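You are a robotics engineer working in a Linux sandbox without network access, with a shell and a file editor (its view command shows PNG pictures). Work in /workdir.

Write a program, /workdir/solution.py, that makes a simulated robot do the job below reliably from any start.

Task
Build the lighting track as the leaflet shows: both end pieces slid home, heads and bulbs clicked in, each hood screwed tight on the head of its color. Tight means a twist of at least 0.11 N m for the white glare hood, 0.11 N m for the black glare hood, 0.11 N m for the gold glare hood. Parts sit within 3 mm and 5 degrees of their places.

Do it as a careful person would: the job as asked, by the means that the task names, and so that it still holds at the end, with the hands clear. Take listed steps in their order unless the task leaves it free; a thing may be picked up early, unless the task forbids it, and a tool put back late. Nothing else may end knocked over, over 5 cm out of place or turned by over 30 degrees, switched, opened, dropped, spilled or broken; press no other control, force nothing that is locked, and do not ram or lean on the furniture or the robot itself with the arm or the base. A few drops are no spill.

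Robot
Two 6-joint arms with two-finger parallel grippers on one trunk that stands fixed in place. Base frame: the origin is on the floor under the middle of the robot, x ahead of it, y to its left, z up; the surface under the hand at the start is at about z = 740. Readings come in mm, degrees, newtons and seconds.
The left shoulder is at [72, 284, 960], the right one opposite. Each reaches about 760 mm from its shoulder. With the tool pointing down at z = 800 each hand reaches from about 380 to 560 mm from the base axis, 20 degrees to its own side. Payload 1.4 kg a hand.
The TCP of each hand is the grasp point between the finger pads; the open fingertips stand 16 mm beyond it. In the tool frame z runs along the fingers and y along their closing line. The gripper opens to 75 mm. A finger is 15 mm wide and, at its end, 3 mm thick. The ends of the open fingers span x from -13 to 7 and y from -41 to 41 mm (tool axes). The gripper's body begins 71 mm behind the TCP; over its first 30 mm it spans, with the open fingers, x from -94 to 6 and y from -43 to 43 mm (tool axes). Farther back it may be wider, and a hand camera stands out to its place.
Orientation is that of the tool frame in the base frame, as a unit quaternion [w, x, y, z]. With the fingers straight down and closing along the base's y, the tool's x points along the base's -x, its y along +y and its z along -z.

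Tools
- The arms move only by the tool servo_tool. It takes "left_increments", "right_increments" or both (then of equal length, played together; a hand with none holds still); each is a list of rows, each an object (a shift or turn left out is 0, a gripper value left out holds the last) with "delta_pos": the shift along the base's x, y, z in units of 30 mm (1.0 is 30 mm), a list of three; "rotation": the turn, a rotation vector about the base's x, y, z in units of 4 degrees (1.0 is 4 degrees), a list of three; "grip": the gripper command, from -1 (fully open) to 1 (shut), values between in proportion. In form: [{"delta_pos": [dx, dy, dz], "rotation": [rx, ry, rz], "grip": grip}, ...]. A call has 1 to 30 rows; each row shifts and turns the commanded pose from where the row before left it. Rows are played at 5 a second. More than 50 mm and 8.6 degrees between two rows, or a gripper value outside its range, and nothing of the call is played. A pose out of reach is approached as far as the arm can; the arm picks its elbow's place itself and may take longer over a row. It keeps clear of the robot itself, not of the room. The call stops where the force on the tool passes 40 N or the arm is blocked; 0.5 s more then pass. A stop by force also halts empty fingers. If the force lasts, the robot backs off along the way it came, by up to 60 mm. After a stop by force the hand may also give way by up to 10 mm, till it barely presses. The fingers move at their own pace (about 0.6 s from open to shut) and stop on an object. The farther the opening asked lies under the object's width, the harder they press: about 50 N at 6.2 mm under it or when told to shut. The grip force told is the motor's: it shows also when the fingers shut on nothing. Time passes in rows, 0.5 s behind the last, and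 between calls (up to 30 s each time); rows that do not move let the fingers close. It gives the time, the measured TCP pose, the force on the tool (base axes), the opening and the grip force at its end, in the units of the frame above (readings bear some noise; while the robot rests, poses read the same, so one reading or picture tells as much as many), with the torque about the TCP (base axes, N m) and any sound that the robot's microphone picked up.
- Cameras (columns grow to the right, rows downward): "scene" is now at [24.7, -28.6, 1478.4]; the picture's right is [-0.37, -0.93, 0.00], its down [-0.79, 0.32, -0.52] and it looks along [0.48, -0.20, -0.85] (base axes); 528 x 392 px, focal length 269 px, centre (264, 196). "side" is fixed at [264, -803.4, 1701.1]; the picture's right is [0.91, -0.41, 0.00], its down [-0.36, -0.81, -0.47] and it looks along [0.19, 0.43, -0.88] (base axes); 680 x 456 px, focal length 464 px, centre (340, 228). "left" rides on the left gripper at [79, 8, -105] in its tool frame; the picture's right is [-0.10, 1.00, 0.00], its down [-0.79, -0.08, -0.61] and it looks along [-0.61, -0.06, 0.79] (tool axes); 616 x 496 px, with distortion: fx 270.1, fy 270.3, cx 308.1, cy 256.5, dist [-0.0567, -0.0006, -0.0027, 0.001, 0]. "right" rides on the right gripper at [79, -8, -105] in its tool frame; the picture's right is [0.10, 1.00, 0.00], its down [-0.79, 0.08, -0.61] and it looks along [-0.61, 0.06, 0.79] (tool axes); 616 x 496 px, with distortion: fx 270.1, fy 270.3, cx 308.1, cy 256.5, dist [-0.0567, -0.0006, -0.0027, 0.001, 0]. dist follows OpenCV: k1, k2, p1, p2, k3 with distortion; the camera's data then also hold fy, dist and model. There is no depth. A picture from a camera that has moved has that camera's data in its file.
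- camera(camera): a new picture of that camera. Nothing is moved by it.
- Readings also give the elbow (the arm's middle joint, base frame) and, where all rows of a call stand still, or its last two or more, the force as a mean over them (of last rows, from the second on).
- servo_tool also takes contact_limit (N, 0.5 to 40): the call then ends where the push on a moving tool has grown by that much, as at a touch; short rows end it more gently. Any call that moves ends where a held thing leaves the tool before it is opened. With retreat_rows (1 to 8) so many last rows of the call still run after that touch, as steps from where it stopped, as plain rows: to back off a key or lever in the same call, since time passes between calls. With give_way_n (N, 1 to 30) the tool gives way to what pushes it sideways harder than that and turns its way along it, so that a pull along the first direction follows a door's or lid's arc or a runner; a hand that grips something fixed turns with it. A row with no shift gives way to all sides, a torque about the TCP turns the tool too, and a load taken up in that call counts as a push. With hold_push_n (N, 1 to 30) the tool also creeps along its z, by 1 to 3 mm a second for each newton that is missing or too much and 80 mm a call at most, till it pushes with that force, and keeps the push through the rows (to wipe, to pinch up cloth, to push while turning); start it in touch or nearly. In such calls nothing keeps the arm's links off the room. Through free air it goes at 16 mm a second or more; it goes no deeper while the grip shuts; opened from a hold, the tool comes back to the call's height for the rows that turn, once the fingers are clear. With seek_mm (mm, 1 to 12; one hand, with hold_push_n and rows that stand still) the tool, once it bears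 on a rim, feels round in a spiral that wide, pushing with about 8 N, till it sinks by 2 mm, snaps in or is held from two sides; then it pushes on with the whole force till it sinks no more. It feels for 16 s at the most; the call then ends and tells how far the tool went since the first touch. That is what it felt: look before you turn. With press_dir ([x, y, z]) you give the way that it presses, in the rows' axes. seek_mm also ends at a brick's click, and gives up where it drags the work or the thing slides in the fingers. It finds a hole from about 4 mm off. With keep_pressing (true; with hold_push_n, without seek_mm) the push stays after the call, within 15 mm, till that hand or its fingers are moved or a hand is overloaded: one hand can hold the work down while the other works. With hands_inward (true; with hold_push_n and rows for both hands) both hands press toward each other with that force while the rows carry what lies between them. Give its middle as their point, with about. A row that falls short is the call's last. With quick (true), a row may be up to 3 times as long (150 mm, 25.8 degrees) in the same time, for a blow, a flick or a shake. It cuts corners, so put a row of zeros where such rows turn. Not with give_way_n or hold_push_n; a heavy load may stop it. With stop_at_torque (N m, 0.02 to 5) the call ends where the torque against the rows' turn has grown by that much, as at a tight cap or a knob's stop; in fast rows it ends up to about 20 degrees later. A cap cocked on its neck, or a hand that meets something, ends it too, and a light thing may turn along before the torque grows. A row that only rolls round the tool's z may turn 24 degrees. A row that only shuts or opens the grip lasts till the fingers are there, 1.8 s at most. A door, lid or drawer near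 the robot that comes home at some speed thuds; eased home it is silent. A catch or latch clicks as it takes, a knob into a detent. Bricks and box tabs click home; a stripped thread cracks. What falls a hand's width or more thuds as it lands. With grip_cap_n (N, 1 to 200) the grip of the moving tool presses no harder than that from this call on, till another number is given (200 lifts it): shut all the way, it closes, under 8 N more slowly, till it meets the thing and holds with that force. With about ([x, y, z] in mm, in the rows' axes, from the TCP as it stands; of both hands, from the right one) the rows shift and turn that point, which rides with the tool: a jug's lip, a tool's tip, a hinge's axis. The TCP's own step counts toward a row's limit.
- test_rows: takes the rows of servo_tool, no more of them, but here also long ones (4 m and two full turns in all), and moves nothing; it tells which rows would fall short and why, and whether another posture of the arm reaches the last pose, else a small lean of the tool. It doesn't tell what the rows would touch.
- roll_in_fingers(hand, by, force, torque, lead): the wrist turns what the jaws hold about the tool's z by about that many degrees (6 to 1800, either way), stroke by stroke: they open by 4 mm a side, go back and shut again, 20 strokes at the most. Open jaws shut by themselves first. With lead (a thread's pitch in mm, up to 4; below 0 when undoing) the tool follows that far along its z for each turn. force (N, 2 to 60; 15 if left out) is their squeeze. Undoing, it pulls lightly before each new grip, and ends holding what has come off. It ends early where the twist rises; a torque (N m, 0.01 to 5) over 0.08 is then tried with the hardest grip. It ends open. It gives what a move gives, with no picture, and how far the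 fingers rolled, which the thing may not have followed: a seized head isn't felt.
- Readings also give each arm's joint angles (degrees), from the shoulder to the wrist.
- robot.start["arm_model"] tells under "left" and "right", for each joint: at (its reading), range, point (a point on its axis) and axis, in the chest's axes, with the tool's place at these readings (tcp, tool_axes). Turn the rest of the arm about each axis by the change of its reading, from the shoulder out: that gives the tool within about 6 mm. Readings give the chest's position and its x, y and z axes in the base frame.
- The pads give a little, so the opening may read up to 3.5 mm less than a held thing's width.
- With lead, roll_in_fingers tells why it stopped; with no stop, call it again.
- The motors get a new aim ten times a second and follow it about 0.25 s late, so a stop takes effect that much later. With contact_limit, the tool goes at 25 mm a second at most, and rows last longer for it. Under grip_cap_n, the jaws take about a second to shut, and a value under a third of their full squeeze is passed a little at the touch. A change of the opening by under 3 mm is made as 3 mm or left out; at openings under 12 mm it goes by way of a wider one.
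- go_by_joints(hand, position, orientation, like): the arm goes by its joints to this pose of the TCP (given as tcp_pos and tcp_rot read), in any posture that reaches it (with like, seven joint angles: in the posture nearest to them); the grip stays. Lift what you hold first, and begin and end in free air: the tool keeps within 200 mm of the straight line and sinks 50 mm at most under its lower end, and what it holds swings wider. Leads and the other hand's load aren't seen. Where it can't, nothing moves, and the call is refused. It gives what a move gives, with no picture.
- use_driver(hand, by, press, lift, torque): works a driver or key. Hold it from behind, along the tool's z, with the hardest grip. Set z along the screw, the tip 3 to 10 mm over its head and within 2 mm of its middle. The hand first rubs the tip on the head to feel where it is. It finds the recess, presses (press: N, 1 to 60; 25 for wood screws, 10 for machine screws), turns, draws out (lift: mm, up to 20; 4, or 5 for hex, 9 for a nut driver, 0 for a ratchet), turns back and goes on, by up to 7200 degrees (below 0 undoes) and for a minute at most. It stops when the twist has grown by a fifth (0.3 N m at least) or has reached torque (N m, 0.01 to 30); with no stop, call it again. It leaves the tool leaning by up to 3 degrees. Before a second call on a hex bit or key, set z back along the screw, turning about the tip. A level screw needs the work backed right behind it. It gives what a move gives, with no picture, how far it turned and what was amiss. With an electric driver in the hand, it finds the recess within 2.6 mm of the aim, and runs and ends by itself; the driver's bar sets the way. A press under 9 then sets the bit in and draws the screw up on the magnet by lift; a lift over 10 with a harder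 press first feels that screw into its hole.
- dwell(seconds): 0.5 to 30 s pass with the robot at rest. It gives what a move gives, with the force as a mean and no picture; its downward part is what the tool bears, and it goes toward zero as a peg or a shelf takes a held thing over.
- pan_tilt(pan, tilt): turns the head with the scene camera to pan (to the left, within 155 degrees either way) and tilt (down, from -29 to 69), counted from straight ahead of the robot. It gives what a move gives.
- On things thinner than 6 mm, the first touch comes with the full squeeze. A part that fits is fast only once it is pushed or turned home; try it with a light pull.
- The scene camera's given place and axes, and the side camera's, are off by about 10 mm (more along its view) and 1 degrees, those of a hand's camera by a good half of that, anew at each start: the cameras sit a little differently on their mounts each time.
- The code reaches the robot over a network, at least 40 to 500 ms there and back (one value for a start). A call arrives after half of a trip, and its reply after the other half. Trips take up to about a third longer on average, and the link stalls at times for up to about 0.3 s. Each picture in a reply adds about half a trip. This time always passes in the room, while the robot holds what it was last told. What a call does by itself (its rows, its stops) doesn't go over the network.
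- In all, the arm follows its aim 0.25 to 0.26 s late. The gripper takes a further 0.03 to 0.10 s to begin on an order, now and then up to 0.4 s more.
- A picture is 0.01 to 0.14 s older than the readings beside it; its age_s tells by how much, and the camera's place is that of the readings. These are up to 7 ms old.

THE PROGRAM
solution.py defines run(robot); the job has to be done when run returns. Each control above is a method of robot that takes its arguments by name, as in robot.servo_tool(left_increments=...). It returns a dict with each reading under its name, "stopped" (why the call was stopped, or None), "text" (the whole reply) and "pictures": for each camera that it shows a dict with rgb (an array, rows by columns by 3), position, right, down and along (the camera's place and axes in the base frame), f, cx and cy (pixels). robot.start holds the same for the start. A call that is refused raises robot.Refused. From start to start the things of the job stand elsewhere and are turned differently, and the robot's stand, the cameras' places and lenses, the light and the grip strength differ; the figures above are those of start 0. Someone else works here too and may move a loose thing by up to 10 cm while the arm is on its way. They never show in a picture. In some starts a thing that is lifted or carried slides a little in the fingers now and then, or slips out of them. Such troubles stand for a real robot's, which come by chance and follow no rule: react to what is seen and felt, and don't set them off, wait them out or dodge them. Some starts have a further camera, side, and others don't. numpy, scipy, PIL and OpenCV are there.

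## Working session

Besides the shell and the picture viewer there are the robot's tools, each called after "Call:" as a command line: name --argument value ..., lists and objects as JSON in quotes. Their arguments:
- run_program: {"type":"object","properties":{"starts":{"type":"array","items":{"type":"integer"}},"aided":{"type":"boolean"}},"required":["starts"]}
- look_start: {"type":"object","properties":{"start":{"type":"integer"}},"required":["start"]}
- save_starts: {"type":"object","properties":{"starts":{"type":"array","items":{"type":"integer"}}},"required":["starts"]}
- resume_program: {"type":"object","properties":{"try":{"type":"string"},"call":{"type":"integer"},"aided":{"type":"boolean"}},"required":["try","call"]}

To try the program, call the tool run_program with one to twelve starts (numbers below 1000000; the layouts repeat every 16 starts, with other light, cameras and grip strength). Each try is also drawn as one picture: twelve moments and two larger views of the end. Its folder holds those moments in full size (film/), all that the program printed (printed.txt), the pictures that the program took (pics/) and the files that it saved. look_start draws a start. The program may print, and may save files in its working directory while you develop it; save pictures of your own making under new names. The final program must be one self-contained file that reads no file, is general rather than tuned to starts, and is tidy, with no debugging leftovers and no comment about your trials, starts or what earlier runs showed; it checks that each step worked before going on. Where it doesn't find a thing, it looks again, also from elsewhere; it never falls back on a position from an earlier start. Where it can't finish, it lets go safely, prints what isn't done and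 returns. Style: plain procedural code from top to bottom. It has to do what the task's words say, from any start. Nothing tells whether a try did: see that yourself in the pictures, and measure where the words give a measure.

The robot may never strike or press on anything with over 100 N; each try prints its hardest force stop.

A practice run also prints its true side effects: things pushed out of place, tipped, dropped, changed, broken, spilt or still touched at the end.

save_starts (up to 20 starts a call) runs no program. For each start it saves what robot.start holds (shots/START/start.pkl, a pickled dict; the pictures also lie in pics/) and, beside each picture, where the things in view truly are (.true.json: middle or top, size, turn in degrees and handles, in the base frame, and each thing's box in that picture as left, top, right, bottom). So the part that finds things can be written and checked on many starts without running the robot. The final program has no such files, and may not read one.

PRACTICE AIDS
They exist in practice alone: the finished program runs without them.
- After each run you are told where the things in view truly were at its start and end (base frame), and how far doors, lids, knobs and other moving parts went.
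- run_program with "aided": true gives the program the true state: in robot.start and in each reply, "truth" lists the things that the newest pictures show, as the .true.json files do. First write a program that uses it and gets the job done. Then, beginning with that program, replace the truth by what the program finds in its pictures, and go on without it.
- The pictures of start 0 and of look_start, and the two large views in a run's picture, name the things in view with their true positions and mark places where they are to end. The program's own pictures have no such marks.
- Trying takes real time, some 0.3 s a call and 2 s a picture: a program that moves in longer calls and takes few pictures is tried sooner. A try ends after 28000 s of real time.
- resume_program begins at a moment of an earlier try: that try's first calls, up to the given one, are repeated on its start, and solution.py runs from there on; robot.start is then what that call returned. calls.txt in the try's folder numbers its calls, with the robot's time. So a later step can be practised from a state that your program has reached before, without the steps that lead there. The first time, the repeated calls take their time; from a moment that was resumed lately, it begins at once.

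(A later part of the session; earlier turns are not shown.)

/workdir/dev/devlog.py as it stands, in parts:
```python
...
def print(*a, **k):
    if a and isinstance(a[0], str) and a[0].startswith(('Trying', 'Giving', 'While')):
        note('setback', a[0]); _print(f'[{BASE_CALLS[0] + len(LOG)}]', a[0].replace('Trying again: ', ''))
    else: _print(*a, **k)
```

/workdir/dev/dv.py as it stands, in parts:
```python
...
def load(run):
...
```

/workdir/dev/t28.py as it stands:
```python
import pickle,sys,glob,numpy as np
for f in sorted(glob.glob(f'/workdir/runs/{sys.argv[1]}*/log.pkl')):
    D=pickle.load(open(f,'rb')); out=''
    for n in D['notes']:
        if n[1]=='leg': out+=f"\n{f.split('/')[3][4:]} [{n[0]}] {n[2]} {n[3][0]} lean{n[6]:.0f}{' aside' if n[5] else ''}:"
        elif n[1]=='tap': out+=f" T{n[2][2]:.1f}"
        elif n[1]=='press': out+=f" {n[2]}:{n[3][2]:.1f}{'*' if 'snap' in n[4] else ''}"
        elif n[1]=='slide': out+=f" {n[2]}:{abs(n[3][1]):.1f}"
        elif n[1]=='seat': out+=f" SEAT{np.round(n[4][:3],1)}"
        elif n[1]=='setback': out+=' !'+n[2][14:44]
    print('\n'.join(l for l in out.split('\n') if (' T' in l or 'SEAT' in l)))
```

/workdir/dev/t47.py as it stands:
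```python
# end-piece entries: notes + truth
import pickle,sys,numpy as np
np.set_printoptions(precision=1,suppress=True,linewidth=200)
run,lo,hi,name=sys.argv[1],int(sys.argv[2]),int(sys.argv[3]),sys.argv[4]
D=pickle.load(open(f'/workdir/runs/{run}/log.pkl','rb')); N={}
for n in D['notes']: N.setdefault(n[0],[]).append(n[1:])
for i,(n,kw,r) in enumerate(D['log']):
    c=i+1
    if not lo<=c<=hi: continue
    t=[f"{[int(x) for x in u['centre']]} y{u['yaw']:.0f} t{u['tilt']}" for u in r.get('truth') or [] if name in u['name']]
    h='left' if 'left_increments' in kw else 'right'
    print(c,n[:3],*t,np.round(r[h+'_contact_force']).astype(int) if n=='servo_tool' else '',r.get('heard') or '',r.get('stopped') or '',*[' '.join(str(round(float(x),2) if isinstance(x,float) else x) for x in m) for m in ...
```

```bash
cd /workdir; python dev/t47.py 027_start2 146 186 "white track head" | cut -c1-120;  python dev/t47.py 027_start9 328 396 "white track head" | cut -c1-120
```

```text
146 cam [462, 30, 826] y90 t1    hold 0.72 ck whitehead_lined 346.3
147 ser [462, 28, 826] y90 t1 [-3  4  0]  
148 ser [462, 28, 818] y90 t1 [0 0 1]   hang [ 0.7 -1.3 -0.   0.1 -0.1 -0.3]
149 ser [463, 28, 823] y90 t2 [ 3 -3 -5]  
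150 ser [461, 29, 818] y90 t1 [0 0 2]   hang [-0.5 -0.3  0.6  0.1 -0.1 -0.3]
151 ser [461, 30, 815] y90 t1 [-4  2  2]  
152 ser [460, 30, 813] y90 t1 [0 0 7]   tap [-0.7  0.3  7.8]
153 ser [460, 30, 820] y90 t1 [ 1 -1 -6]  
154 cam [460, 30, 820] y90 t1    hold 0.78
155 ser [463, 30, 822] y90 t1 [-2  1 -4]  
156 ser [463, 30, 817] y90 t1 [-3  2  1]   hang [ 0.1  2.  -0.9  0.1 -0.2  0.6]
157 ser [464, 27, 823] y90 t1 [ 0  0 -5]  
158 ser [464, 28, 818] y90 t1 [-1  0  1]   hang [ 0.8 -0.1  0.9 -0.3 -0.2  0.1]
159 ser [464, 27, 822] y90 t1 [ 0  0 -6]  
160 ser [463, 28, 817] y90 t0 [ 0 -1  1]   hang [ 0.2 -0.9 -0.4  0.1  0.   0.2]
161 ser [464, 27, 822] y90 t1 [ 1  0 -5]  
162 ser [463, 28, 818] y90 t0 [ 0 -1  2]   hang [ 0.5  0.4  0.6 -0.  -0.   0.1]
163 ser [465, 28, 817] y90 t1 [-1  1  3]  
164 ser [465, 28, 817] y90 t1 [-3  2 10]   tap [ 2.7 -2.  12. ]
165 ser [463, 28, 821] y89 t0 [ 0  1 -5]  
166 cam [463, 28, 821] y89 t0    hold 0.78
167 ser [462, 31, 819] y90 t0 [ 2 -2 -3]  
168 ser [463, 30, 817] y90 t1 [0 0 2]   hang [ 1.3 -0.8 -1.7 -0.1 -0.  -0.1]
169 ser [464, 29, 823] y90 t1 [ 1 -2 -5]  
170 ser [463, 30, 819] y90 t1 [1 0 1]   hang [ 0.5 -1.1  0.4 -0.2 -0.  -0.2]
171 ser [464, 30, 823] y90 t1 [ 2 -4 -5]  
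172 ser [462, 31, 818] y90 t1 [0 0 1]   hang [ 0.1  0.3 -0.2 -0.  -0.   0. ]
173 ser [464, 31, 817] y90 t2 [-2  1  4]  
174 ser [464, 31, 817] y90 t2 [-3  0  9]   tap [ 2.8  0.2 11. ]
175 ser [463, 32, 823] y90 t1 [ 0  0 -6]  
176 cam [463, 32, 823] y90 t1    hold 0.78
177 ser [464, 29, 824] y88 t2 [ 0 -1  1]  
178 ser [464, 29, 817] y87 t2 [-1  0  1]   hang [ 0.9  0.4 -1.1 -0.  -0.   0.5]
179 ser [465, 28, 822] y87 t2 [ 0  0 -5]  
180 ser [464, 29, 817] y87 t2 [ 0 -1  2]   hang [ 1.   0.4 -1.2 -0.  -0.   0.5]
181 ser [465, 27, 823] y87 t2 [ 0  0 -5]  
182 ser [464, 29, 818] y87 t2 [-1  1  2]   hang [ 0.2 -0.2 -0.3 -0.3 -0.  -0.4]
183 ser [465, 28, 817] y87 t2 [-3  2  3]  
184 ser [464, 28, 817] y86 t2 [-4  3  8]   tap [ 2.  -2.6 10.6]
185 ser [464, 27, 823] y86 t2 [ 1  0 -6]  
186 cam [464, 27, 823] y86 t2    hold 0.75
328 cam [413, 478, 824] y84 t3    hold 0.88 ck whitehead_lined 721.4
329 ser [413, 479, 823] y84 t3 [0 0 0]  
330 ser [412, 478, 818] y84 t3 [-4 -3  2]   hang [-0.1 -1.3  1.7 -0.8  0.1  0.1]
331 ser [412, 479, 819] y84 t3 [ 2  2 -4]  
332 ser [412, 479, 817] y84 t3 [0 1 2]   hang [ 0.2 -0.4  1.8 -0.4 -0.4 -0.1]
333 ser [412, 479, 818] y84 t3 [ 0  1 -6]  
334 ser [412, 479, 817] y84 t3 [-2  1  3]   hang [ 0.5 -0.9  1.5 -0.2 -0.5 -0.2]
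335 ser [412, 480, 817] y84 t3 [ 1  0 -5]  
336 ser [413, 479, 817] y84 t3 [-2  1  5]   hang [ 0.8 -1.3  1.   0.2 -0.7 -0.3]
337 ser [412, 480, 817] y84 t2 [-1 -1 -4]  
338 ser [412, 480, 817] y84 t3 [-2  0  6]   hang [-0.4  0.1  0.7 -0.  -0.2 -0.2]
339 ser [413, 480, 817] y84 t3 [-4 -1  8]  
340 ser [414, 479, 817] y84 t2 [-5 -1 14]   tap [ 3.  -2.7 14.4]
341 ser [410, 479, 816] y84 t2 [ 1  1 -5]  
342 cam [409, 479, 816] y84 t2    hold 0.91
343 ser [412, 478, 820] y85 t2 [-1 -3  0]  
344 ser [413, 479, 817] y84 t3 [-2 -1  3]   hang [ 0.1 -0.7  0.5 -0.6  0.1 -0.2]
345 ser [413, 479, 821] y84 t3 [ 3  4 -4]  
346 ser [413, 479, 817] y84 t3 [-3 -4  2]   hang [ 0.2 -1.5  0.7 -0.1 -0.4 -0.2]
347 ser [414, 480, 819] y84 t3 [ 0  0 -4]  
348 ser [414, 480, 817] y84 t3 [-2  0  3]   hang [ 0.9 -0.8  0.9 -0.2 -0.4 -0.2]
349 ser [413, 480, 819] y85 t3 [ 0  0 -6]  
350 ser [413, 480, 817] y84 t3 [-1 -2  3]   hang [ 1.1 -0.7  0.8 -0.3  0.1 -0.3]
351 ser [412, 480, 819] y85 t3 [ 2  4 -4]  
352 ser [412, 480, 817] y85 t2 [-1 -1  2]   hang [-1.2 -0.   0.4  0.4 -0.   0.1]
353 ser [413, 481, 818] y85 t3 [-1 -1 -3]  
354 ser [413, 480, 817] y85 t3 [-2  0  6]   hang [-0.  -0.4  0.2 -0.3 -0.2 -0. ]
355 ser [414, 480, 817] y85 t4 [-3 -1  7]  
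356 ser [415, 480, 817] y85 t3 [-4  0 13]   tap [ 2.4 -2.4 13.5]
357 ser [411, 480, 819] y85 t1 [ 0  0 -6]  
358 cam [412, 480, 819] y85 t1    hold 0.93
359 ser [413, 481, 820] y85 t2 [-1 -3  0]  
360 ser [414, 479, 817] y85 t3 [-2 -2  3]   hang [ 1.1 -1.7  1.2 -0.3 -0.1 -0.1]
361 ser [412, 479, 818] y85 t3 [ 0 -1 -4]  
362 ser [412, 479, 817] y85 t4 [-3 -3  5]   hang [-0.6 -1.4  1.  -1.1 -0.4  0. ]
363 ser [413, 482, 818] y85 t2 [-1  1 -5]  
364 ser [413, 481, 817] y85 t2 [-2  0  4]   hang [ 0.7 -0.4  1.1  0.3 -0.2 -0.4]
365 ser [413, 481, 817] y85 t2 [ 2  3 -4]  
366 ser [413, 481, 817] y85 t3 [-2  0  6]   hang [ 0.1 -0.2  0.8  0.1 -0.4 -0.1]
367 ser [414, 481, 817] y85 t3 [-3  0  7]  
368 ser [415, 480, 817] y85 t3 [-5 -2 12]   tap [ 3.6 -0.2 14.5]
369 ser [413, 482, 819] y85 t0 [ 2  4 -4]  
370 cam [413, 482, 819] y85 t0    hold 0.91
371 ser [411, 476, 817] y88 t2 [ 2  4 -3]  
372 ser [412, 476, 817] y88 t2 [-6 -2  7]   hang [-0.8 -2.2  0.9 -0.8 -0.1 -0.2]
373 ser [413, 477, 818] y88 t2 [ 0  0 -4]  
374 ser [414, 477, 817] y88 t2 [-2  0  5]   hang [ 1.5 -1.   0.9 -0.3 -0.7 -0.3]
375 ser [413, 478, 818] y88 t1 [ 0  1 -5]  
376 ser [414, 477, 817] y88 t1 [-3 -3  4]   hang [ 1.6 -1.   1.1  0.1 -0.1 -0.4]
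377 ser [414, 478, 818] y88 t1 [ 2  4 -4]  
378 ser [413, 477, 817] y88 t2 [-2  1  5]   hang [ 0.5 -0.7  0.8  0.1 -0.3 -0.1]
379 ser [414, 478, 817] y88 t2 [ 1  0 -5]  
380 ser [413, 478, 817] y88 t2 [-2  0  5]   hang [ 0.1  0.5  1.1 -0.2 -0.4 -0.1]
381 ser [415, 478, 817] y88 t3 [-3  0  8]  
382 ser [416, 477, 817] y89 t2 [-1  1 11]   tap [ 3.8 -3.3 14.5]
383 ser [413, 477, 817] y89 t1 [ 0  0 -5]  
384 cam [413, 477, 817] y89 t1    hold 0.91
385 ser [411, 477, 816] y91 t1 [ 2  3 -2]  
386 ser [413, 478, 817] y91 t2 [-2 -2  4]   hang [ 1.9 -2.4  0.8 -0.  -0.8 -0.7]
387 ser [412, 478, 819] y91 t2 [ 1  2 -4]  
388 ser [411, 477, 816] y92 t2 [-4 -3  3]   hang [-0.5 -1.3  0.1 -0.6 -0.2 -0.2]
389 ser [411, 479, 818] y92 t2 [ 0  0 -5]  
390 ser [411, 478, 816] y92 t2 [-2 -1  5]   hang [ 0.1 -1.3  0.  -0.3 -0.2  0. ]
391 ser [412, 481, 818] y92 t2 [ 0  1 -5]  
392 ser [411, 480, 815] y92 t2 [-3 -2  3]   hang [-0.1 -0.3 -0.3 -0.2  0.4  0.1]
393 ser [410, 480, 815] y92 t3 [-5 -1  8]  
394 ser [410, 480, 815] y92 t3 [-7  5 13]   tap [-0.4 -1.1 12.2]
395 ser [411, 480, 818] y92 t1 [ 2  4 -4]  
396 cam [411, 480, 818] y92 t1    hold 0.91
```

```bash
cd /workdir; python dev/t28.py 027 | cut -c1-190
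```

```text
start1 [88] power feed l lean0: 3:11.2 4:2.0 5:2.3 7:2.4 10:2.1 14:1.6 18:1.6 22:1.5 10:2.3 3:2.5 SEAT[ 0.3  0.9 -0.9]
start1 [120] end cap r lean0: 3:10.9 4:4.7 5:3.7 7:3.6 10:3.4 14:1.5 18:2.0 22:1.8 10:3.0 3:3.1 SEAT[ 0.  -0.7 -0.9]
start1 [175] white head l lean39: T5.4 3:4.8 6:4.4 9:4.3 12:4.0 15:4.1 18:-0.8* SEAT[-0.4 -0.5 -0. ]
start1 [255] black head r lean39: T5.4 3:5.0 6:4.2 9:4.5 12:2.5 12:2.5 15:2.6 18:-2.6* SEAT[ 0.2 -0.1 -0.5]
start1 [312] gold head r lean39: T4.5 3:4.5 6:3.2 9:-0.0* SEAT[-0.2  0.  -0.2]
start1 [341] bulb 1 r lean35: T6.7 3:4.8 6:-0.4 6:-1.1 9:-0.9 12:-1.3 15:-2.4* SEAT[-0.2  0.2 -1.2]
start1 [378] bulb 2 r lean55: T7.0 3:1.8 3:-0.1 6:0.2 9:-0.1 12:-0.2* SEAT[-0.4 -0.6 -0.8]
start1 [413] bulb 3 r lean30: T6.1 3:0.7 3:-0.4 6:-1.2 9:-1.4 12:-1.5 15:-2.4* SEAT[-0.5 -0.8 -0.1]
start1 [448] white hood r lean35: T16.4 3:9.9 3:7.4 3:7.8 6:4.4 6:5.2
start1 [521] white hood l lean34: !the white hood is not where it SEAT[0.4 0.3 2.8]
start1 [579] white hood l lean45: T13.9 3:5.1 3:-3.6 3:-5.1 6:-9.6
start1 [617] white hood l lean35: !the white hood is not where it SEAT[-0.3  0.3 -0.6]
start10 [37] power feed l lean20: 3:14.3 4:13.7 5:13.7 7:13.0 3:12.0 4:11.1 5:5.2 7:3.9 10:2.2 14:1.7 18:1.6 22:1.5 10:0.6 3:0.4 SEAT[ 0.8  1.1 -0.7]
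start10 [77] end cap l lean5: 3:11.8 4:4.7 5:3.3 7:0.2 10:0.7 14:1.7 18:1.0 22:0.2 10:1.8 3:2.8 SEAT[ 0.3 -0.3 -0.3]
start10 [107] white head l lean49: T4.9 3:5.1 6:3.1 6:2.2 9:-1.1* SEAT[-0.5  0.6  0.3]
start10 [153] black head l lean39: T6.3 3:5.1 6:4.7 9:4.0 12:3.9 15:3.5 18:2.0 21:-0.6* SEAT[ 0.5 -0.6 -0.7]
start10 [186] gold head l lean38: T7.8 T6.3 3:3.4 3:2.7 6:3.1 9:2.5 12:2.9 15:2.7 18:1.8 21:0.8 24:-2.6* SEAT[-1.   0.9  0.6]
start10 [267] bulb 1 l lean32: T7.6 3:2.7 3:1.2 6:1.7 9:2.0 12:3.2 15:3.3 18:3.7 21:4.0* SEAT[-0.3 -0.  -0.1]
start10 [300] bulb 2 l lean15: T7.0 3:2.9 3:0.7 3:0.4 6:-0.0 9:0.2 12:-0.1 15:-0.2* SEAT[ 0.5 -0.5  0.1]
start10 [343] bulb 3 l lean0: T7.7 3:1.2 3:0.8 6:-0.9 9:-0.6 12:-1.5* SEAT[-0.1  0.1 -0.8]
start10 [380] white hood l lean50: T19.5 3:15.0 3:10.6 3:7.0 3:6.3 6:3.5 6:3.8
start10 [415] white hood l lean0: 3:3.9 6:3.6 SEAT[ 0.4 -1.4 -0.4]
start10 [509] black hood l lean45: T17.9 3:13.3 3:8.9 3:8.0 6:5.4 6:5.2
start10 [544] black hood l lean0: 3:1.8 6:1.6 SEAT[ 0.3  0.  -1.6]
start10 [635] gold hood l lean30: T19.1 3:16.3 3:10.2 3:7.1 3:6.9 6:3.7 6:3.8
start10 [677] gold hood l lean0: 3:6.0 6:6.3 SEAT[ 0.6  0.2 -0.3]
start11 [38] power feed l lean0: 3:13.5 4:13.6 5:12.1 7:12.7 3:11.2 4:1.1 5:1.1 7:0.5 10:0.4 14:0.7 18:1.3 22:1.5 10:0.8 3:1.9 SEAT[ 0.6 -0.3  0.2]
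start11 [80] end cap r lean0: 3:12.7 4:12.1 5:12.3 7:13.0 3:7.7 4:4.4 5:4.0 7:4.2 10:4.1 14:4.1 18:0.8 22:1.6 10:1.6 3:3.3 SEAT[ 0.6 -0.6 -0.6]
start11 [155] white head l lean39: T5.6 3:4.6 6:4.9 9:4.3 12:4.2 15:-0.5* SEAT[-0.6 -0.4  0.1]
start11 [220] black head l lean39: T4.8 3:4.7 6:3.7 9:2.8 12:-0.8* SEAT[ 0.2 -0.5 -0.4]
start11 [271] gold head l lean39: T6.8 3:3.5 3:4.5 6:4.8 9:4.0 12:4.7 15:0.5* SEAT[ 0.4 -0.6 -0.7]
start11 [310] bulb 1 l lean25: T6.4 3:2.0 3:1.2 6:1.0 9:0.6 12:0.5* SEAT[ 0.1  0.  -1.2]
start11 [358] bulb 2 r lean55: T1.3 3:0.2 6:0.7 9:0.9* SEAT[-0.1 -0.  -0.9]
start11 [397] bulb 3 r lean25: T5.1 3:1.2 3:-0.9 3:-1.1 6:-1.5 9:-1.1 12:-2.9* SEAT[-0.3 -0.2 -0.9]
start11 [463] white hood l lean15: T19.3 3:17.0 3:14.3 3:7.8 3:7.1 6:6.3 SEAT[-1.8 -0.  -0.5]
start11 [587] black hood r lean60: T17.0 3:9.1 3:4.8 3:5.0 6:4.9
start11 [619] black hood l lean30: 3:3.2 6:3.3 SEAT[-0.3  0.2 -0.3]
start11 [714] gold hood r lean40: T18.3 3:11.9 3:10.1 6:6.8 6:7.4
start11 [746] gold hood r lean40: 3:3.5 6:3.5 SEAT[-0.9 -0.8  0. ]

start13 [41] power feed l lean0: 3:12.2 4:11.8 5:12.2 7:12.6 3:11.1 4:1.9 5:1.0 7:1.1 10:0.7 14:0.0 18:0.1 22:1.1 10:1.7 3:3.0 SEAT[ 0.1  0.7 -1.1]
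start13 [83] end cap r lean0: 3:12.4 4:4.4 5:3.7 7:3.9 10:4.1 14:0.4 18:1.4 22:2.3 10:1.0 3:1.9 SEAT[ 0.2 -0.5 -0.7]
start13 [134] white head l lean39: T4.7 3:4.7 6:3.7 9:3.0 12:-1.5* SEAT[-0.2  0.6 -0.2]
start13 [186] black head l lean39: T6.1 3:4.0 3:4.7 6:2.8 9:3.6 12:3.1 15:-0.7* SEAT[ 0.4  0.4 -0.4]
start13 [225] gold head l lean39: T4.3 3:4.2 6:2.5 9:3.6 12:-2.5* SEAT[ 0.2  0.3 -0.6]
start13 [261] bulb 1 l lean5: T9.0 3:6.9 3:2.5 3:1.1 6:-0.3 9:-0.6 12:-0.6 15:-0.0 18:-1.2* SEAT[-0.4 -0.2 -0.3]
start13 [294] bulb 2 r lean45: T5.6 3:1.2 3:1.5 6:1.3 9:1.3 12:2.1 15:1.8* SEAT[-0.6 -0.2 -0.7]
start13 [331] bulb 3 r lean35: T6.6 3:1.5 3:0.1 6:-0.2 9:0.1 12:-0.9* SEAT[-0.5  0.1 -0.8]
start13 [363] white hood r lean45: T25.6 T26.0 T24.1 T18.5 3:11.1 3:8.4 3:3.5 3:2.8 6:2.5
start13 [444] white hood l lean5: 3:3.9 6:4.4 SEAT[-0.2  0.1 -0.9]
start13 [553] black hood r lean35: T23.9 T26.0 T15.4 3:7.9 3:6.5 6:2.4 6:2.2
start13 [624] black hood l lean15: 3:4.4 6:4.5 SEAT[-0.2  0.2 -1.1]
start13 [741] gold hood r lean15: T18.3 3:14.5 3:8.9 3:8.5 6:7.2 SEAT[-0.1 -0.2 -0.9]
start2 [59] power feed l lean0: 3:8.7 4:0.5 5:1.0 7:1.1 10:1.0 14:0.9 18:1.2 22:1.4 10:1.6 3:1.1 SEAT[-0.1  0.2 -0.4]
start2 [92] end cap r lean15: 3:13.8 4:13.7 5:12.2 7:0.5 10:1.3 14:1.6 18:2.1 22:2.6 10:0.5 3:0.8 SEAT[-0.3 -0.6  0. ]
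start2 [126] white head l lean9: T7.8 T12.0 T11.0 T10.6 T8.5 T11.3 T11.9 T11.1 !the white head does not go in.
start2 [248] white head l lean29: T5.3 3:4.7 6:4.5 9:3.6 12:3.9 15:0.1* SEAT[-0.3 -0.4 -0. ]
start2 [298] black head r lean29: T7.0 3:4.7 3:3.6 6:2.9 9:3.2 12:2.7 15:1.6 18:-2.6* SEAT[-0.3 -0.1  0.1]
start2 [354] gold head r lean39: T6.5 3:6.7 6:5.8 9:4.9 12:5.0 15:4.2 18:4.0 21:-0.7* SEAT[-0.3 -0.1 -0.2]
start2 [409] bulb 1 r lean32: T4.4 3:1.4 3:2.3 6:1.4 9:1.4 12:0.6 15:1.5* SEAT[ 0.4 -0.  -1.5]
start2 [472] bulb 2 r lean32: T6.4 3:3.1 3:0.6 3:0.4 6:1.4 9:0.9 12:1.5 15:0.3* SEAT[-0.9  0.  -0.5]
start2 [509] bulb 3 r lean25: T7.3 3:2.8 3:0.9 6:0.1 9:0.2 12:0.3 15:0.3 18:-1.5 21:-3.6* SEAT[-0.7 -0.2 -0.6]
start2 [545] white hood r lean35: T25.8 T18.4 3:13.4 3:10.9 3:5.7 3:5.1 6:2.4 6:2.5
start2 [602] white hood l lean30: 3:3.2 6:2.9 SEAT[ 0.2 -0.2  0. ]
start2 [702] black hood r lean10: T17.8 3:12.7 3:7.9 3:3.3 3:2.7 6:3.4 SEAT[-0.4  1.7  0. ]
start2 [822] gold hood r lean5: T24.5 T17.1 3:10.2 3:7.0 3:6.6 6:3.7 6:3.4 SEAT[-0.5  0.8 -0.2]
start3 [39] power feed l lean0: 3:3.3 4:2.1 5:0.5 7:0.3 10:1.2 14:2.7 18:3.9 22:4.3 10:1.2 3:0.9 SEAT[ 0.6 -0.4 -0.3]
start3 [72] end cap r lean0: 3:12.4 4:11.4 5:11.5 7:1.5 10:0.5 14:0.0 18:1.2 22:1.5 10:0.4 3:2.0 SEAT[ 0.7 -0.5 -0.9]
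start3 [108] white head l lean29: T5.7 3:2.9 3:3.6 6:4.0 9:3.5 12:3.1 15:3.4 18:2.1 21:-0.5* SEAT[ 1.7 -0.5 -0.5]
start3 [164] black head l lean39: T5.7 3:3.4 3:3.2 6:3.2 9:3.0 12:-0.8* SEAT[ 0.7  0.1 -0.8]
start3 [198] gold head l lean29: T7.6 T3.6 3:4.5 6:3.1 9:2.9 12:2.8 15:-0.0* SEAT[ 0.5 -0.6 -0.4]
start3 [243] bulb 1 l lean25: T6.8 3:3.5 3:1.3 3:-0.4 6:-1.4 9:-1.1 12:-0.7 15:-1.8* SEAT[ 0.1 -0.2 -0.8]
start3 [291] bulb 2 r lean30: T5.4 3:1.7 3:1.4 6:1.2 9:1.5 12:1.0 15:-0.9* SEAT[-0.9 -0.6  0.4]
start3 [337] bulb 3 r lean0: T5.6 3:1.3 3:1.4 6:0.1 9:0.1 12:0.1 15:-0.2* SEAT[0.1 0.3 0. ]
start3 [385] white hood r lean45: T12.9 3:10.2 3:4.4 3:1.6 3:2.4 6:0.9
start3 [427] white hood l lean5: 3:3.3 6:3.7 SEAT[2.  0.5 0.2]
start3 [543] black hood l lean10: T24.5 T17.0 3:8.6 3:4.9 3:5.3 6:5.5 SEAT[ 0.4 -0.1 -1.7]
start3 [675] gold hood l lean46: T19.2 3:13.8 3:8.1 3:7.1 6:6.8
start3 [713] gold hood r lean10: 3:3.6 3:3.2 6:3.2 SEAT[-0.6  0.8 -0.5]
start4 [56] power feed r lean20: 3:16.5 4:13.7 5:14.0 7:13.8 3:12.8 4:12.6 5:13.1 7:3.4 10:2.9 14:0.7 18:0.5 22:0.8 10:2.6 3:0.2 SEAT[0.2 0.4 0.4]
start4 [103] end cap r lean0: 3:8.8 4:1.2 5:1.2 7:0.8 10:1.4 14:2.9 18:4.5 22:5.5 10:0.7 3:1.5 SEAT[ 0.1 -0.5 -0.6]
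start4 [133] white head l lean9: T8.5 T6.6 3:6.5 6:4.8 9:4.4 12:4.3 15:3.0 18:-1.4* SEAT[1.  0.5 0. ]
start4 [186] black head l lean19: T5.8 3:6.2 6:5.0 9:4.7 12:3.4 15:3.5 18:0.2* SEAT[-0.2  0.7  0.3]
start4 [228] gold head r lean36: T7.8 T5.5 3:4.8 6:4.0 9:3.9 12:2.1 15:0.2* SEAT[-0.1 -0.8 -0.2]
start4 [285] bulb 1 l lean30: T6.9 3:5.7 6:2.1 6:-1.2 6:-1.2 9:-1.0 12:-1.0 15:-0.5 18:-1.4 21:-2.4* SEAT[ 0.1 -0.1 -1.6]
start4 [337] bulb 2 r lean0: T6.7 3:5.0 6:1.4 6:1.7 9:1.6 12:0.4* SEAT[ 0.1 -0.5  0.6]
start4 [371] bulb 3 r lean0: T7.6 3:5.3 3:1.8 3:1.1 6:1.0 9:1.0 12:0.5* SEAT[ 0.   0.2 -0.4]
start4 [399] white hood r lean30: T27.5 T18.4 3:12.7 3:9.0 3:6.7 3:7.2 6:6.5
start4 [447] white hood l lean10: 3:2.8 6:2.2 SEAT[ 1.6 -0.2 -0.2]
start4 [549] black hood r lean10: T19.2 3:15.2 3:13.3 6:8.4 6:8.5 SEAT[ 0.5  0.3 -0.8]
start4 [667] gold hood r lean0: T17.6 3:13.1 3:8.4 3:6.4 6:6.2 SEAT[-0.6 -0.9 -0.2]
start5 [113] power feed l lean0: 3:12.3 4:1.7 5:1.2 7:1.3 10:0.1 14:0.4 18:0.8 22:0.2 10:0.9 3:0.8 SEAT[ 0.2  0.6 -0.7]
start5 [147] end cap r lean15: 3:13.2 4:1.0 5:0.5 7:0.6 10:0.9 14:1.3 18:2.0 22:2.1 10:0.8 3:0.1 SEAT[ 0.8  0.6 -0.5]
start5 [178] white head l lean24: T6.1 3:4.5 6:4.1 9:2.2 12:1.3* SEAT[0.4 0.4 0.1]
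start5 [209] black head l lean39: T4.8 3:3.9 6:3.3 9:2.9 12:-1.2* SEAT[ 0.5  0.4 -0.5]
start5 [277] gold head l lean39: T5.6 3:5.0 6:3.9 9:3.3 12:-0.4* SEAT[-0.1 -0.6  0.2]
start5 [313] bulb 1 l lean0: T8.5 3:3.9 3:0.6 3:0.4 6:-0.0 9:-0.3 12:-1.4* SEAT[-0.3  0.1  0.3]
start5 [348] bulb 2 l lean20: T7.9 3:5.5 3:1.5 3:1.1 6:0.3 9:-0.4 12:-0.5 15:-0.9* SEAT[-0.6 -0.5 -0.4]
start5 [385] bulb 3 r lean20: T6.1 3:1.4 3:1.5 6:-0.3 9:-0.3 12:-0.2 15:-0.7* SEAT[-0.2 -0.2 -0.9]
start5 [437] white hood l lean0: T20.7 3:20.4 6:15.0 6:10.6 6:5.6 6:5.5 SEAT[-0.4 -0.2 -0.4]
start5 [544] black hood r lean45: T17.2 3:6.3 3:7.5 6:7.0
start5 [582] black hood l lean0: 3:2.4 6:2.0 SEAT[-0.4  0.3  0.1]
start5 [681] gold hood l lean5: T17.7 3:10.7 3:4.8 3:2.6 3:3.0 6:2.3 SEAT[-0.1 -0.   0.8]
start6 [39] power feed l lean0: 3:9.1 4:0.9 5:1.1 7:0.6 10:0.2 14:0.4 18:1.0 22:0.8 10:0.5 3:1.4 SEAT[-0.6  0.6 -0.8]
start6 [82] end cap r lean20: 3:0.9 4:1.4 5:1.3 7:0.8 10:0.8 14:1.8 18:2.6 22:4.0 10:0.2 3:1.5 SEAT[ 0.9 -2.  -1.7] !the end cap is not fast in its
start6 [132] end cap r lean11: 10:0.7 14:0.1 18:1.2 22:2.1 10:1.7 3:3.9 SEAT[-0.1  1.  -0.5]
start6 [150] white head r lean33: T9.1 T6.5 3:4.3 3:4.9 6:3.9 9:5.1 12:3.5 15:3.0 18:2.3 21:-1.3* SEAT[ 0.4 -0.3 -0.4]
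start6 [207] black head l lean19: T6.2 3:5.4 6:4.6 9:3.9 12:2.8 15:-0.3* SEAT[-0.5  0.5  0.4]
start6 [243] gold head l lean9: T9.0 T5.4 3:3.6 6:3.2 9:2.1 12:2.3 15:-1.9* SEAT[-0.5  0.1  0.1]
start6 [323] bulb 1 l lean32: T6.7 3:2.4 3:0.8 6:-0.2 9:-1.1 12:0.6 15:-0.1 18:-2.5* SEAT[-1.  -0.2 -0.6]
start6 [360] bulb 2 r lean30: T4.7 3:2.5 3:0.4 3:0.7 6:2.1 9:1.4 12:0.8 15:0.3* SEAT[-0.9  0.  -0.3]
start6 [401] bulb 3 r lean5: T6.7 3:4.3 3:0.1 3:0.5 6:0.1 9:0.2 12:0.3 15:-0.6* SEAT[-0.1  0.2 -0.2]
start6 [443] white hood r lean40: T17.4 3:12.6 3:7.6 3:6.3 6:2.6 6:3.1
start6 [486] white hood l lean15: 3:3.2 6:2.8 SEAT[-0.3  0.2 -1. ]
start6 [584] black hood r lean20: T19.2 3:15.8 3:9.5 3:9.1 6:8.5 SEAT[-0.1 -0.1 -0.7]
start6 [704] gold hood r lean10: T18.2 3:13.6 3:9.0 3:6.9 3:3.7 3:4.0 6:3.5 SEAT[-1.  -0.1 -0. ]
start7 [118] power feed l lean0: 3:9.8 4:9.6 5:9.9 7:2.1 10:0.5 14:0.1 18:0.3 22:1.6 10:1.3 3:3.2 SEAT[-0.2  0.7 -1. ]
start7 [282] end cap l lean5: 3:13.2 4:11.1 5:10.2 7:5.0 10:4.9 14:0.5 18:0.1 22:0.2 10:0.9 3:2.2 SEAT[-0.1 -0.6 -0.4]
start7 [346] white head l lean39: T6.6 3:6.2 6:4.1 6:4.6 9:3.9 12:2.3 15:1.0* SEAT[-0.  -0.4  0.4]
start7 [388] black head l lean39: T6.2 3:4.4 6:2.9 9:2.1 12:-1.1* SEAT[ 0.2 -0.8 -0.6]
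start7 [443] gold head r lean39: T6.4 3:4.1 3:3.6 6:3.3 9:2.6 12:-1.2* SEAT[ 0.9  1.4 -1.2]
start7 [484] bulb 1 l lean0: T6.6 3:2.1 3:2.0 6:0.5 9:0.6 12:0.1 15:-0.8* SEAT[-0.4 -0.1 -0.4]
start7 [519] bulb 2 l lean0: T7.0 3:2.7 3:0.9 6:0.2 9:0.1 12:0.2 15:-0.3* SEAT[0.1 0.2 0.4]
start7 [551] bulb 3 r lean35: T5.1 3:-0.4 3:-0.9 6:-1.6 9:-0.8 12:-1.5 15:-1.3* SEAT[-0.  -0.  -1.3]
start7 [597] white hood l lean50: T26.4 T15.6 3:12.0 3:5.8 3:2.1 3:1.7 6:2.3
start7 [654] white hood l lean0: 3:4.0 6:3.5 SEAT[0.9 0.3 0.4]
start7 [749] black hood r lean55: T16.8 3:9.6 3:8.2 6:7.6
start7 [783] black hood l lean0: 3:2.6 6:1.7 SEAT[-0.5 -0.2  0. ]
start7 [883] gold hood r lean40: T13.0 3:7.8 3:3.6 3:3.6 6:3.4
start7 [935] gold hood l lean10: 3:4.1 6:4.3 SEAT[ 0.8  0.1 -0.2]
start9 [226] power feed l lean0: 3:12.4 4:12.3 5:11.7 7:13.8 3:10.7 4:10.8 5:0.3 7:0.6 10:0.7 14:1.2 18:2.6 22:2.4 10:1.4 3:3.0 SEAT[-0.4  0.4 -0.8]
start9 [274] end cap l lean0: 3:12.3 4:4.5 5:0.2 7:0.2 10:0.7 14:0.7 18:1.5 22:1.3 10:0.8 3:1.7 SEAT[ 0.  -0.6 -0.7]
start9 [310] white head l lean45: T14.4 T13.5 T14.5 T14.5 T12.2 T13.7 T13.1 T12.8 !the white head does not go in.
start9 [444] white head l lean19: T7.3 3:6.3 6:5.0 9:3.7 12:3.5 15:1.2* SEAT[ 0.2 -0.1 -0.1]
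start9 [500] black head l lean39: T6.0 3:4.5 6:3.3 9:3.4 12:2.6 15:-0.7* SEAT[-0.4  0.2  0.1]
start9 [541] gold head l lean29: T5.7 3:5.0 6:3.5 9:4.3 12:3.8 15:3.8 18:3.3 21:3.1 24:1.4 27:-2.8* SEAT[-1.3  0.2  0.6]
start9 [578] bulb 1 l lean0: T6.1 3:0.9 3:0.1 6:-0.2 9:-0.8 12:-1.6* SEAT[ 0.  -0.4 -0.8]
start9 [618] bulb 2 l lean20: T7.1 3:3.1 3:2.3 6:1.9 9:2.1 12:2.4* SEAT[0.  0.1 0.5]
start9 [651] bulb 3 l lean0: T10.7 3:9.0 6:3.8 6:1.9 9:1.1 12:0.9 15:-0.3* SEAT[-0.6 -0.   0.1]
start9 [686] white hood l lean20: T18.9 3:12.0 3:9.9 3:6.6 3:6.6 6:6.7 SEAT[-0.7 -0.5 -0.1]
start9 [806] black hood l lean5: T24.5 T23.3 3:19.3 3:14.2 3:9.7 3:8.1 6:6.2 SEAT[-0.4  0.3 -0.3]
start9 [941] gold hood l lean39: T26.8 T17.6 3:14.3 3:8.7 3:3.6 3:3.3 6:3.7
start9 [1003] gold hood l lean0: 3:3.0 6:3.4 SEAT[ 0.  -0.2  0.2]
```

```bash
cd /workdir; cat > dev/t48.py <<'EOF'
# calls with high force or stops
import pickle,sys,glob,numpy as np
for f in sorted(glob.glob(f'/workdir/runs/{sys.argv[1]}*/log.pkl')):
    D=pickle.load(open(f,'rb')); N={}; leg=None
    for n in D['notes']: N.setdefault(n[0],[]).append(n[1:])
    for i,(n,kw,r) in enumerate(D['log']):
        c=i+1
        if n=='servo_tool':
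            h='left' if 'left_increments' in kw else 'right'; F=np.array(r[h+'_contact_force'])
            kinds=[m[0] for m in N.get(c,[])]
            if r['stopped'] or (F[2]>float(sys.argv[2]) or np.linalg.norm(F)>float(sys.argv[2])+8) and not set(kinds)&{'press','slide','tap','twist'} and 'grip' not in kw[h+'_increments'][0]:
                print(f.split('/')[3][4:],c,h[0],len(kw[h+'_increments']),F.round(),r[h+'_ft_torque'],'w',r[h+'_width'],(r['stopped'] or '')[:70],leg)
        for m in N.get(c,[]):
            if m[0]=='leg': leg=(c,m[1],round(m[5]))
EOF
python dev/t48.py 027 15
```

```text
start10 114 l 8 [-11.   3.  22.] [2.64, 0.57, 1.38] w 74.2  (107, 'white head', 49)
start10 505 l 5 [ 1.  1. 15.] [-0.17, 0.0, 0.37] w 55.7  (415, 'white hood', 0)
start10 631 l 5 [ 1.  0. 15.] [0.11, -0.06, 0.17] w 55.4  (544, 'black hood', 0)
start10 781 l 5 [ 0.  0. 16.] [-0.14, -0.18, 0.14] w 56.3  (677, 'gold hood', 0)
start11 197 l 8 [-3. -1.  4.] [-0.16, 1.18, 0.1] w 74.2 stopped in row 8 (left hand): the force on the tool passed its limit a (191, 'black head', 45)
start11 199 l 5 [-11.   2.  29.] [-0.47, 3.97, -0.4] w 73.6  (191, 'black head', 45)
start11 200 l 5 [-11.   2.  31.] [-0.57, 4.06, -0.31] w 73.6  (191, 'black head', 45)
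start11 583 l 5 [-2.  1. 16.] [0.09, 0.18, 0.16] w 55.4  (463, 'white hood', 15)
start11 710 l 5 [ 1.  0. 20.] [0.2, 0.02, -0.06] w 55.8  (619, 'black hood', 30)
start11 873 r 5 [ 0. -1. 18.] [-0.13, 0.09, 0.01] w 56.0  (746, 'gold hood', 40)
start12 86 l 5 [-3. -6. 15.] [-0.54, -1.48, -0.6] w 52.5  (79, 'power feed', 35)
start12 202 l 6 [-3. -1. 21.] [0.58, -0.09, 0.05] w 35.1  (189, 'power feed', 0)
start13 533 l 5 [-4.  1. 16.] [-0.08, -0.18, 0.13] w 56.9  (444, 'white hood', 5)
start13 548 r 10 [-2. -1.  0.] [0.0, 0.0, 0.01] w 0.0 stopped in row 9 (right hand): the held thing left the tool; the comma (537, 'black hood', 35)
start13 736 r 10 [ 0. -1.  0.] [-0.02, -0.04, -0.01] w 0.0 stopped in row 9 (right hand): the held thing left the tool; the comma (727, 'gold hood', 15)
start2 940 r 5 [ 1. -0. 16.] [0.18, 0.03, 0.13] w 55.5  (822, 'gold hood', 5)
start3 518 l 5 [ 3. -0. 16.] [-0.21, -0.11, 0.1] w 55.6  (427, 'white hood', 5)
start3 663 l 5 [-3.  2. 17.] [-0.04, 0.06, 0.16] w 55.8  (543, 'black hood', 10)
start4 545 l 5 [ 1. -3. 19.] [0.15, 0.04, 0.29] w 57.0  (447, 'white hood', 10)
start4 663 r 5 [ 0.  0. 18.] [0.14, -0.22, 0.06] w 55.7  (549, 'black hood', 10)
start4 766 r 5 [-2. -0. 16.] [0.04, 0.11, 0.1] w 56.3  (667, 'gold hood', 0)
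start5 110 l 7 [-2. -1. 24.] [0.46, -0.23, 0.1] w 35.1  (55, 'power feed', 0)
start5 251 l 8 [ 8. -1. -2.] [0.04, 0.05, -0.01] w 74.4 stopped in row 8 (left hand): the force on the tool passed its limit a (245, 'gold head', 44)
start5 252 l 11 [-7.  1. -2.] [0.09, 0.05, 0.01] w 74.4 stopped in row 10 (left hand): the force on the tool passed its limit  (245, 'gold head', 44)
start5 253 l 9 [ 6. -1.  2.] [-0.55, 0.28, 0.14] w 74.2 stopped in row 6 (left hand): the force on the tool passed its limit a (245, 'gold head', 44)
start5 254 l 10 [-3. -2. 16.] [-1.31, 0.83, 0.66] w 74.0  (245, 'gold head', 44)
start5 255 l 5 [-8. -1.  4.] [-0.21, 0.07, 0.09] w 74.2 stopped in row 4 (left hand): the force on the tool passed its limit a (245, 'gold head', 44)
start5 677 l 5 [ 0.  0. 17.] [0.14, 0.06, 0.33] w 55.5  (582, 'black hood', 0)
start5 798 l 5 [ 2. -2. 15.] [0.07, -0.02, 0.02] w 56.5  (681, 'gold hood', 5)
start6 804 r 5 [ 2.  1. 17.] [0.1, 0.03, 0.04] w 55.4  (704, 'gold hood', 10)
start7 879 l 5 [ 0. -0. 15.] [0.25, 0.19, 0.13] w 56.4  (783, 'black hood', 0)
start9 802 l 5 [-3. -2. 19.] [0.11, 0.09, 0.12] w 55.6  (686, 'white hood', 20)
start9 937 l 5 [ 2.  3. 22.] [0.04, 0.02, -0.1] w 55.9  (806, 'black hood', 5)
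```

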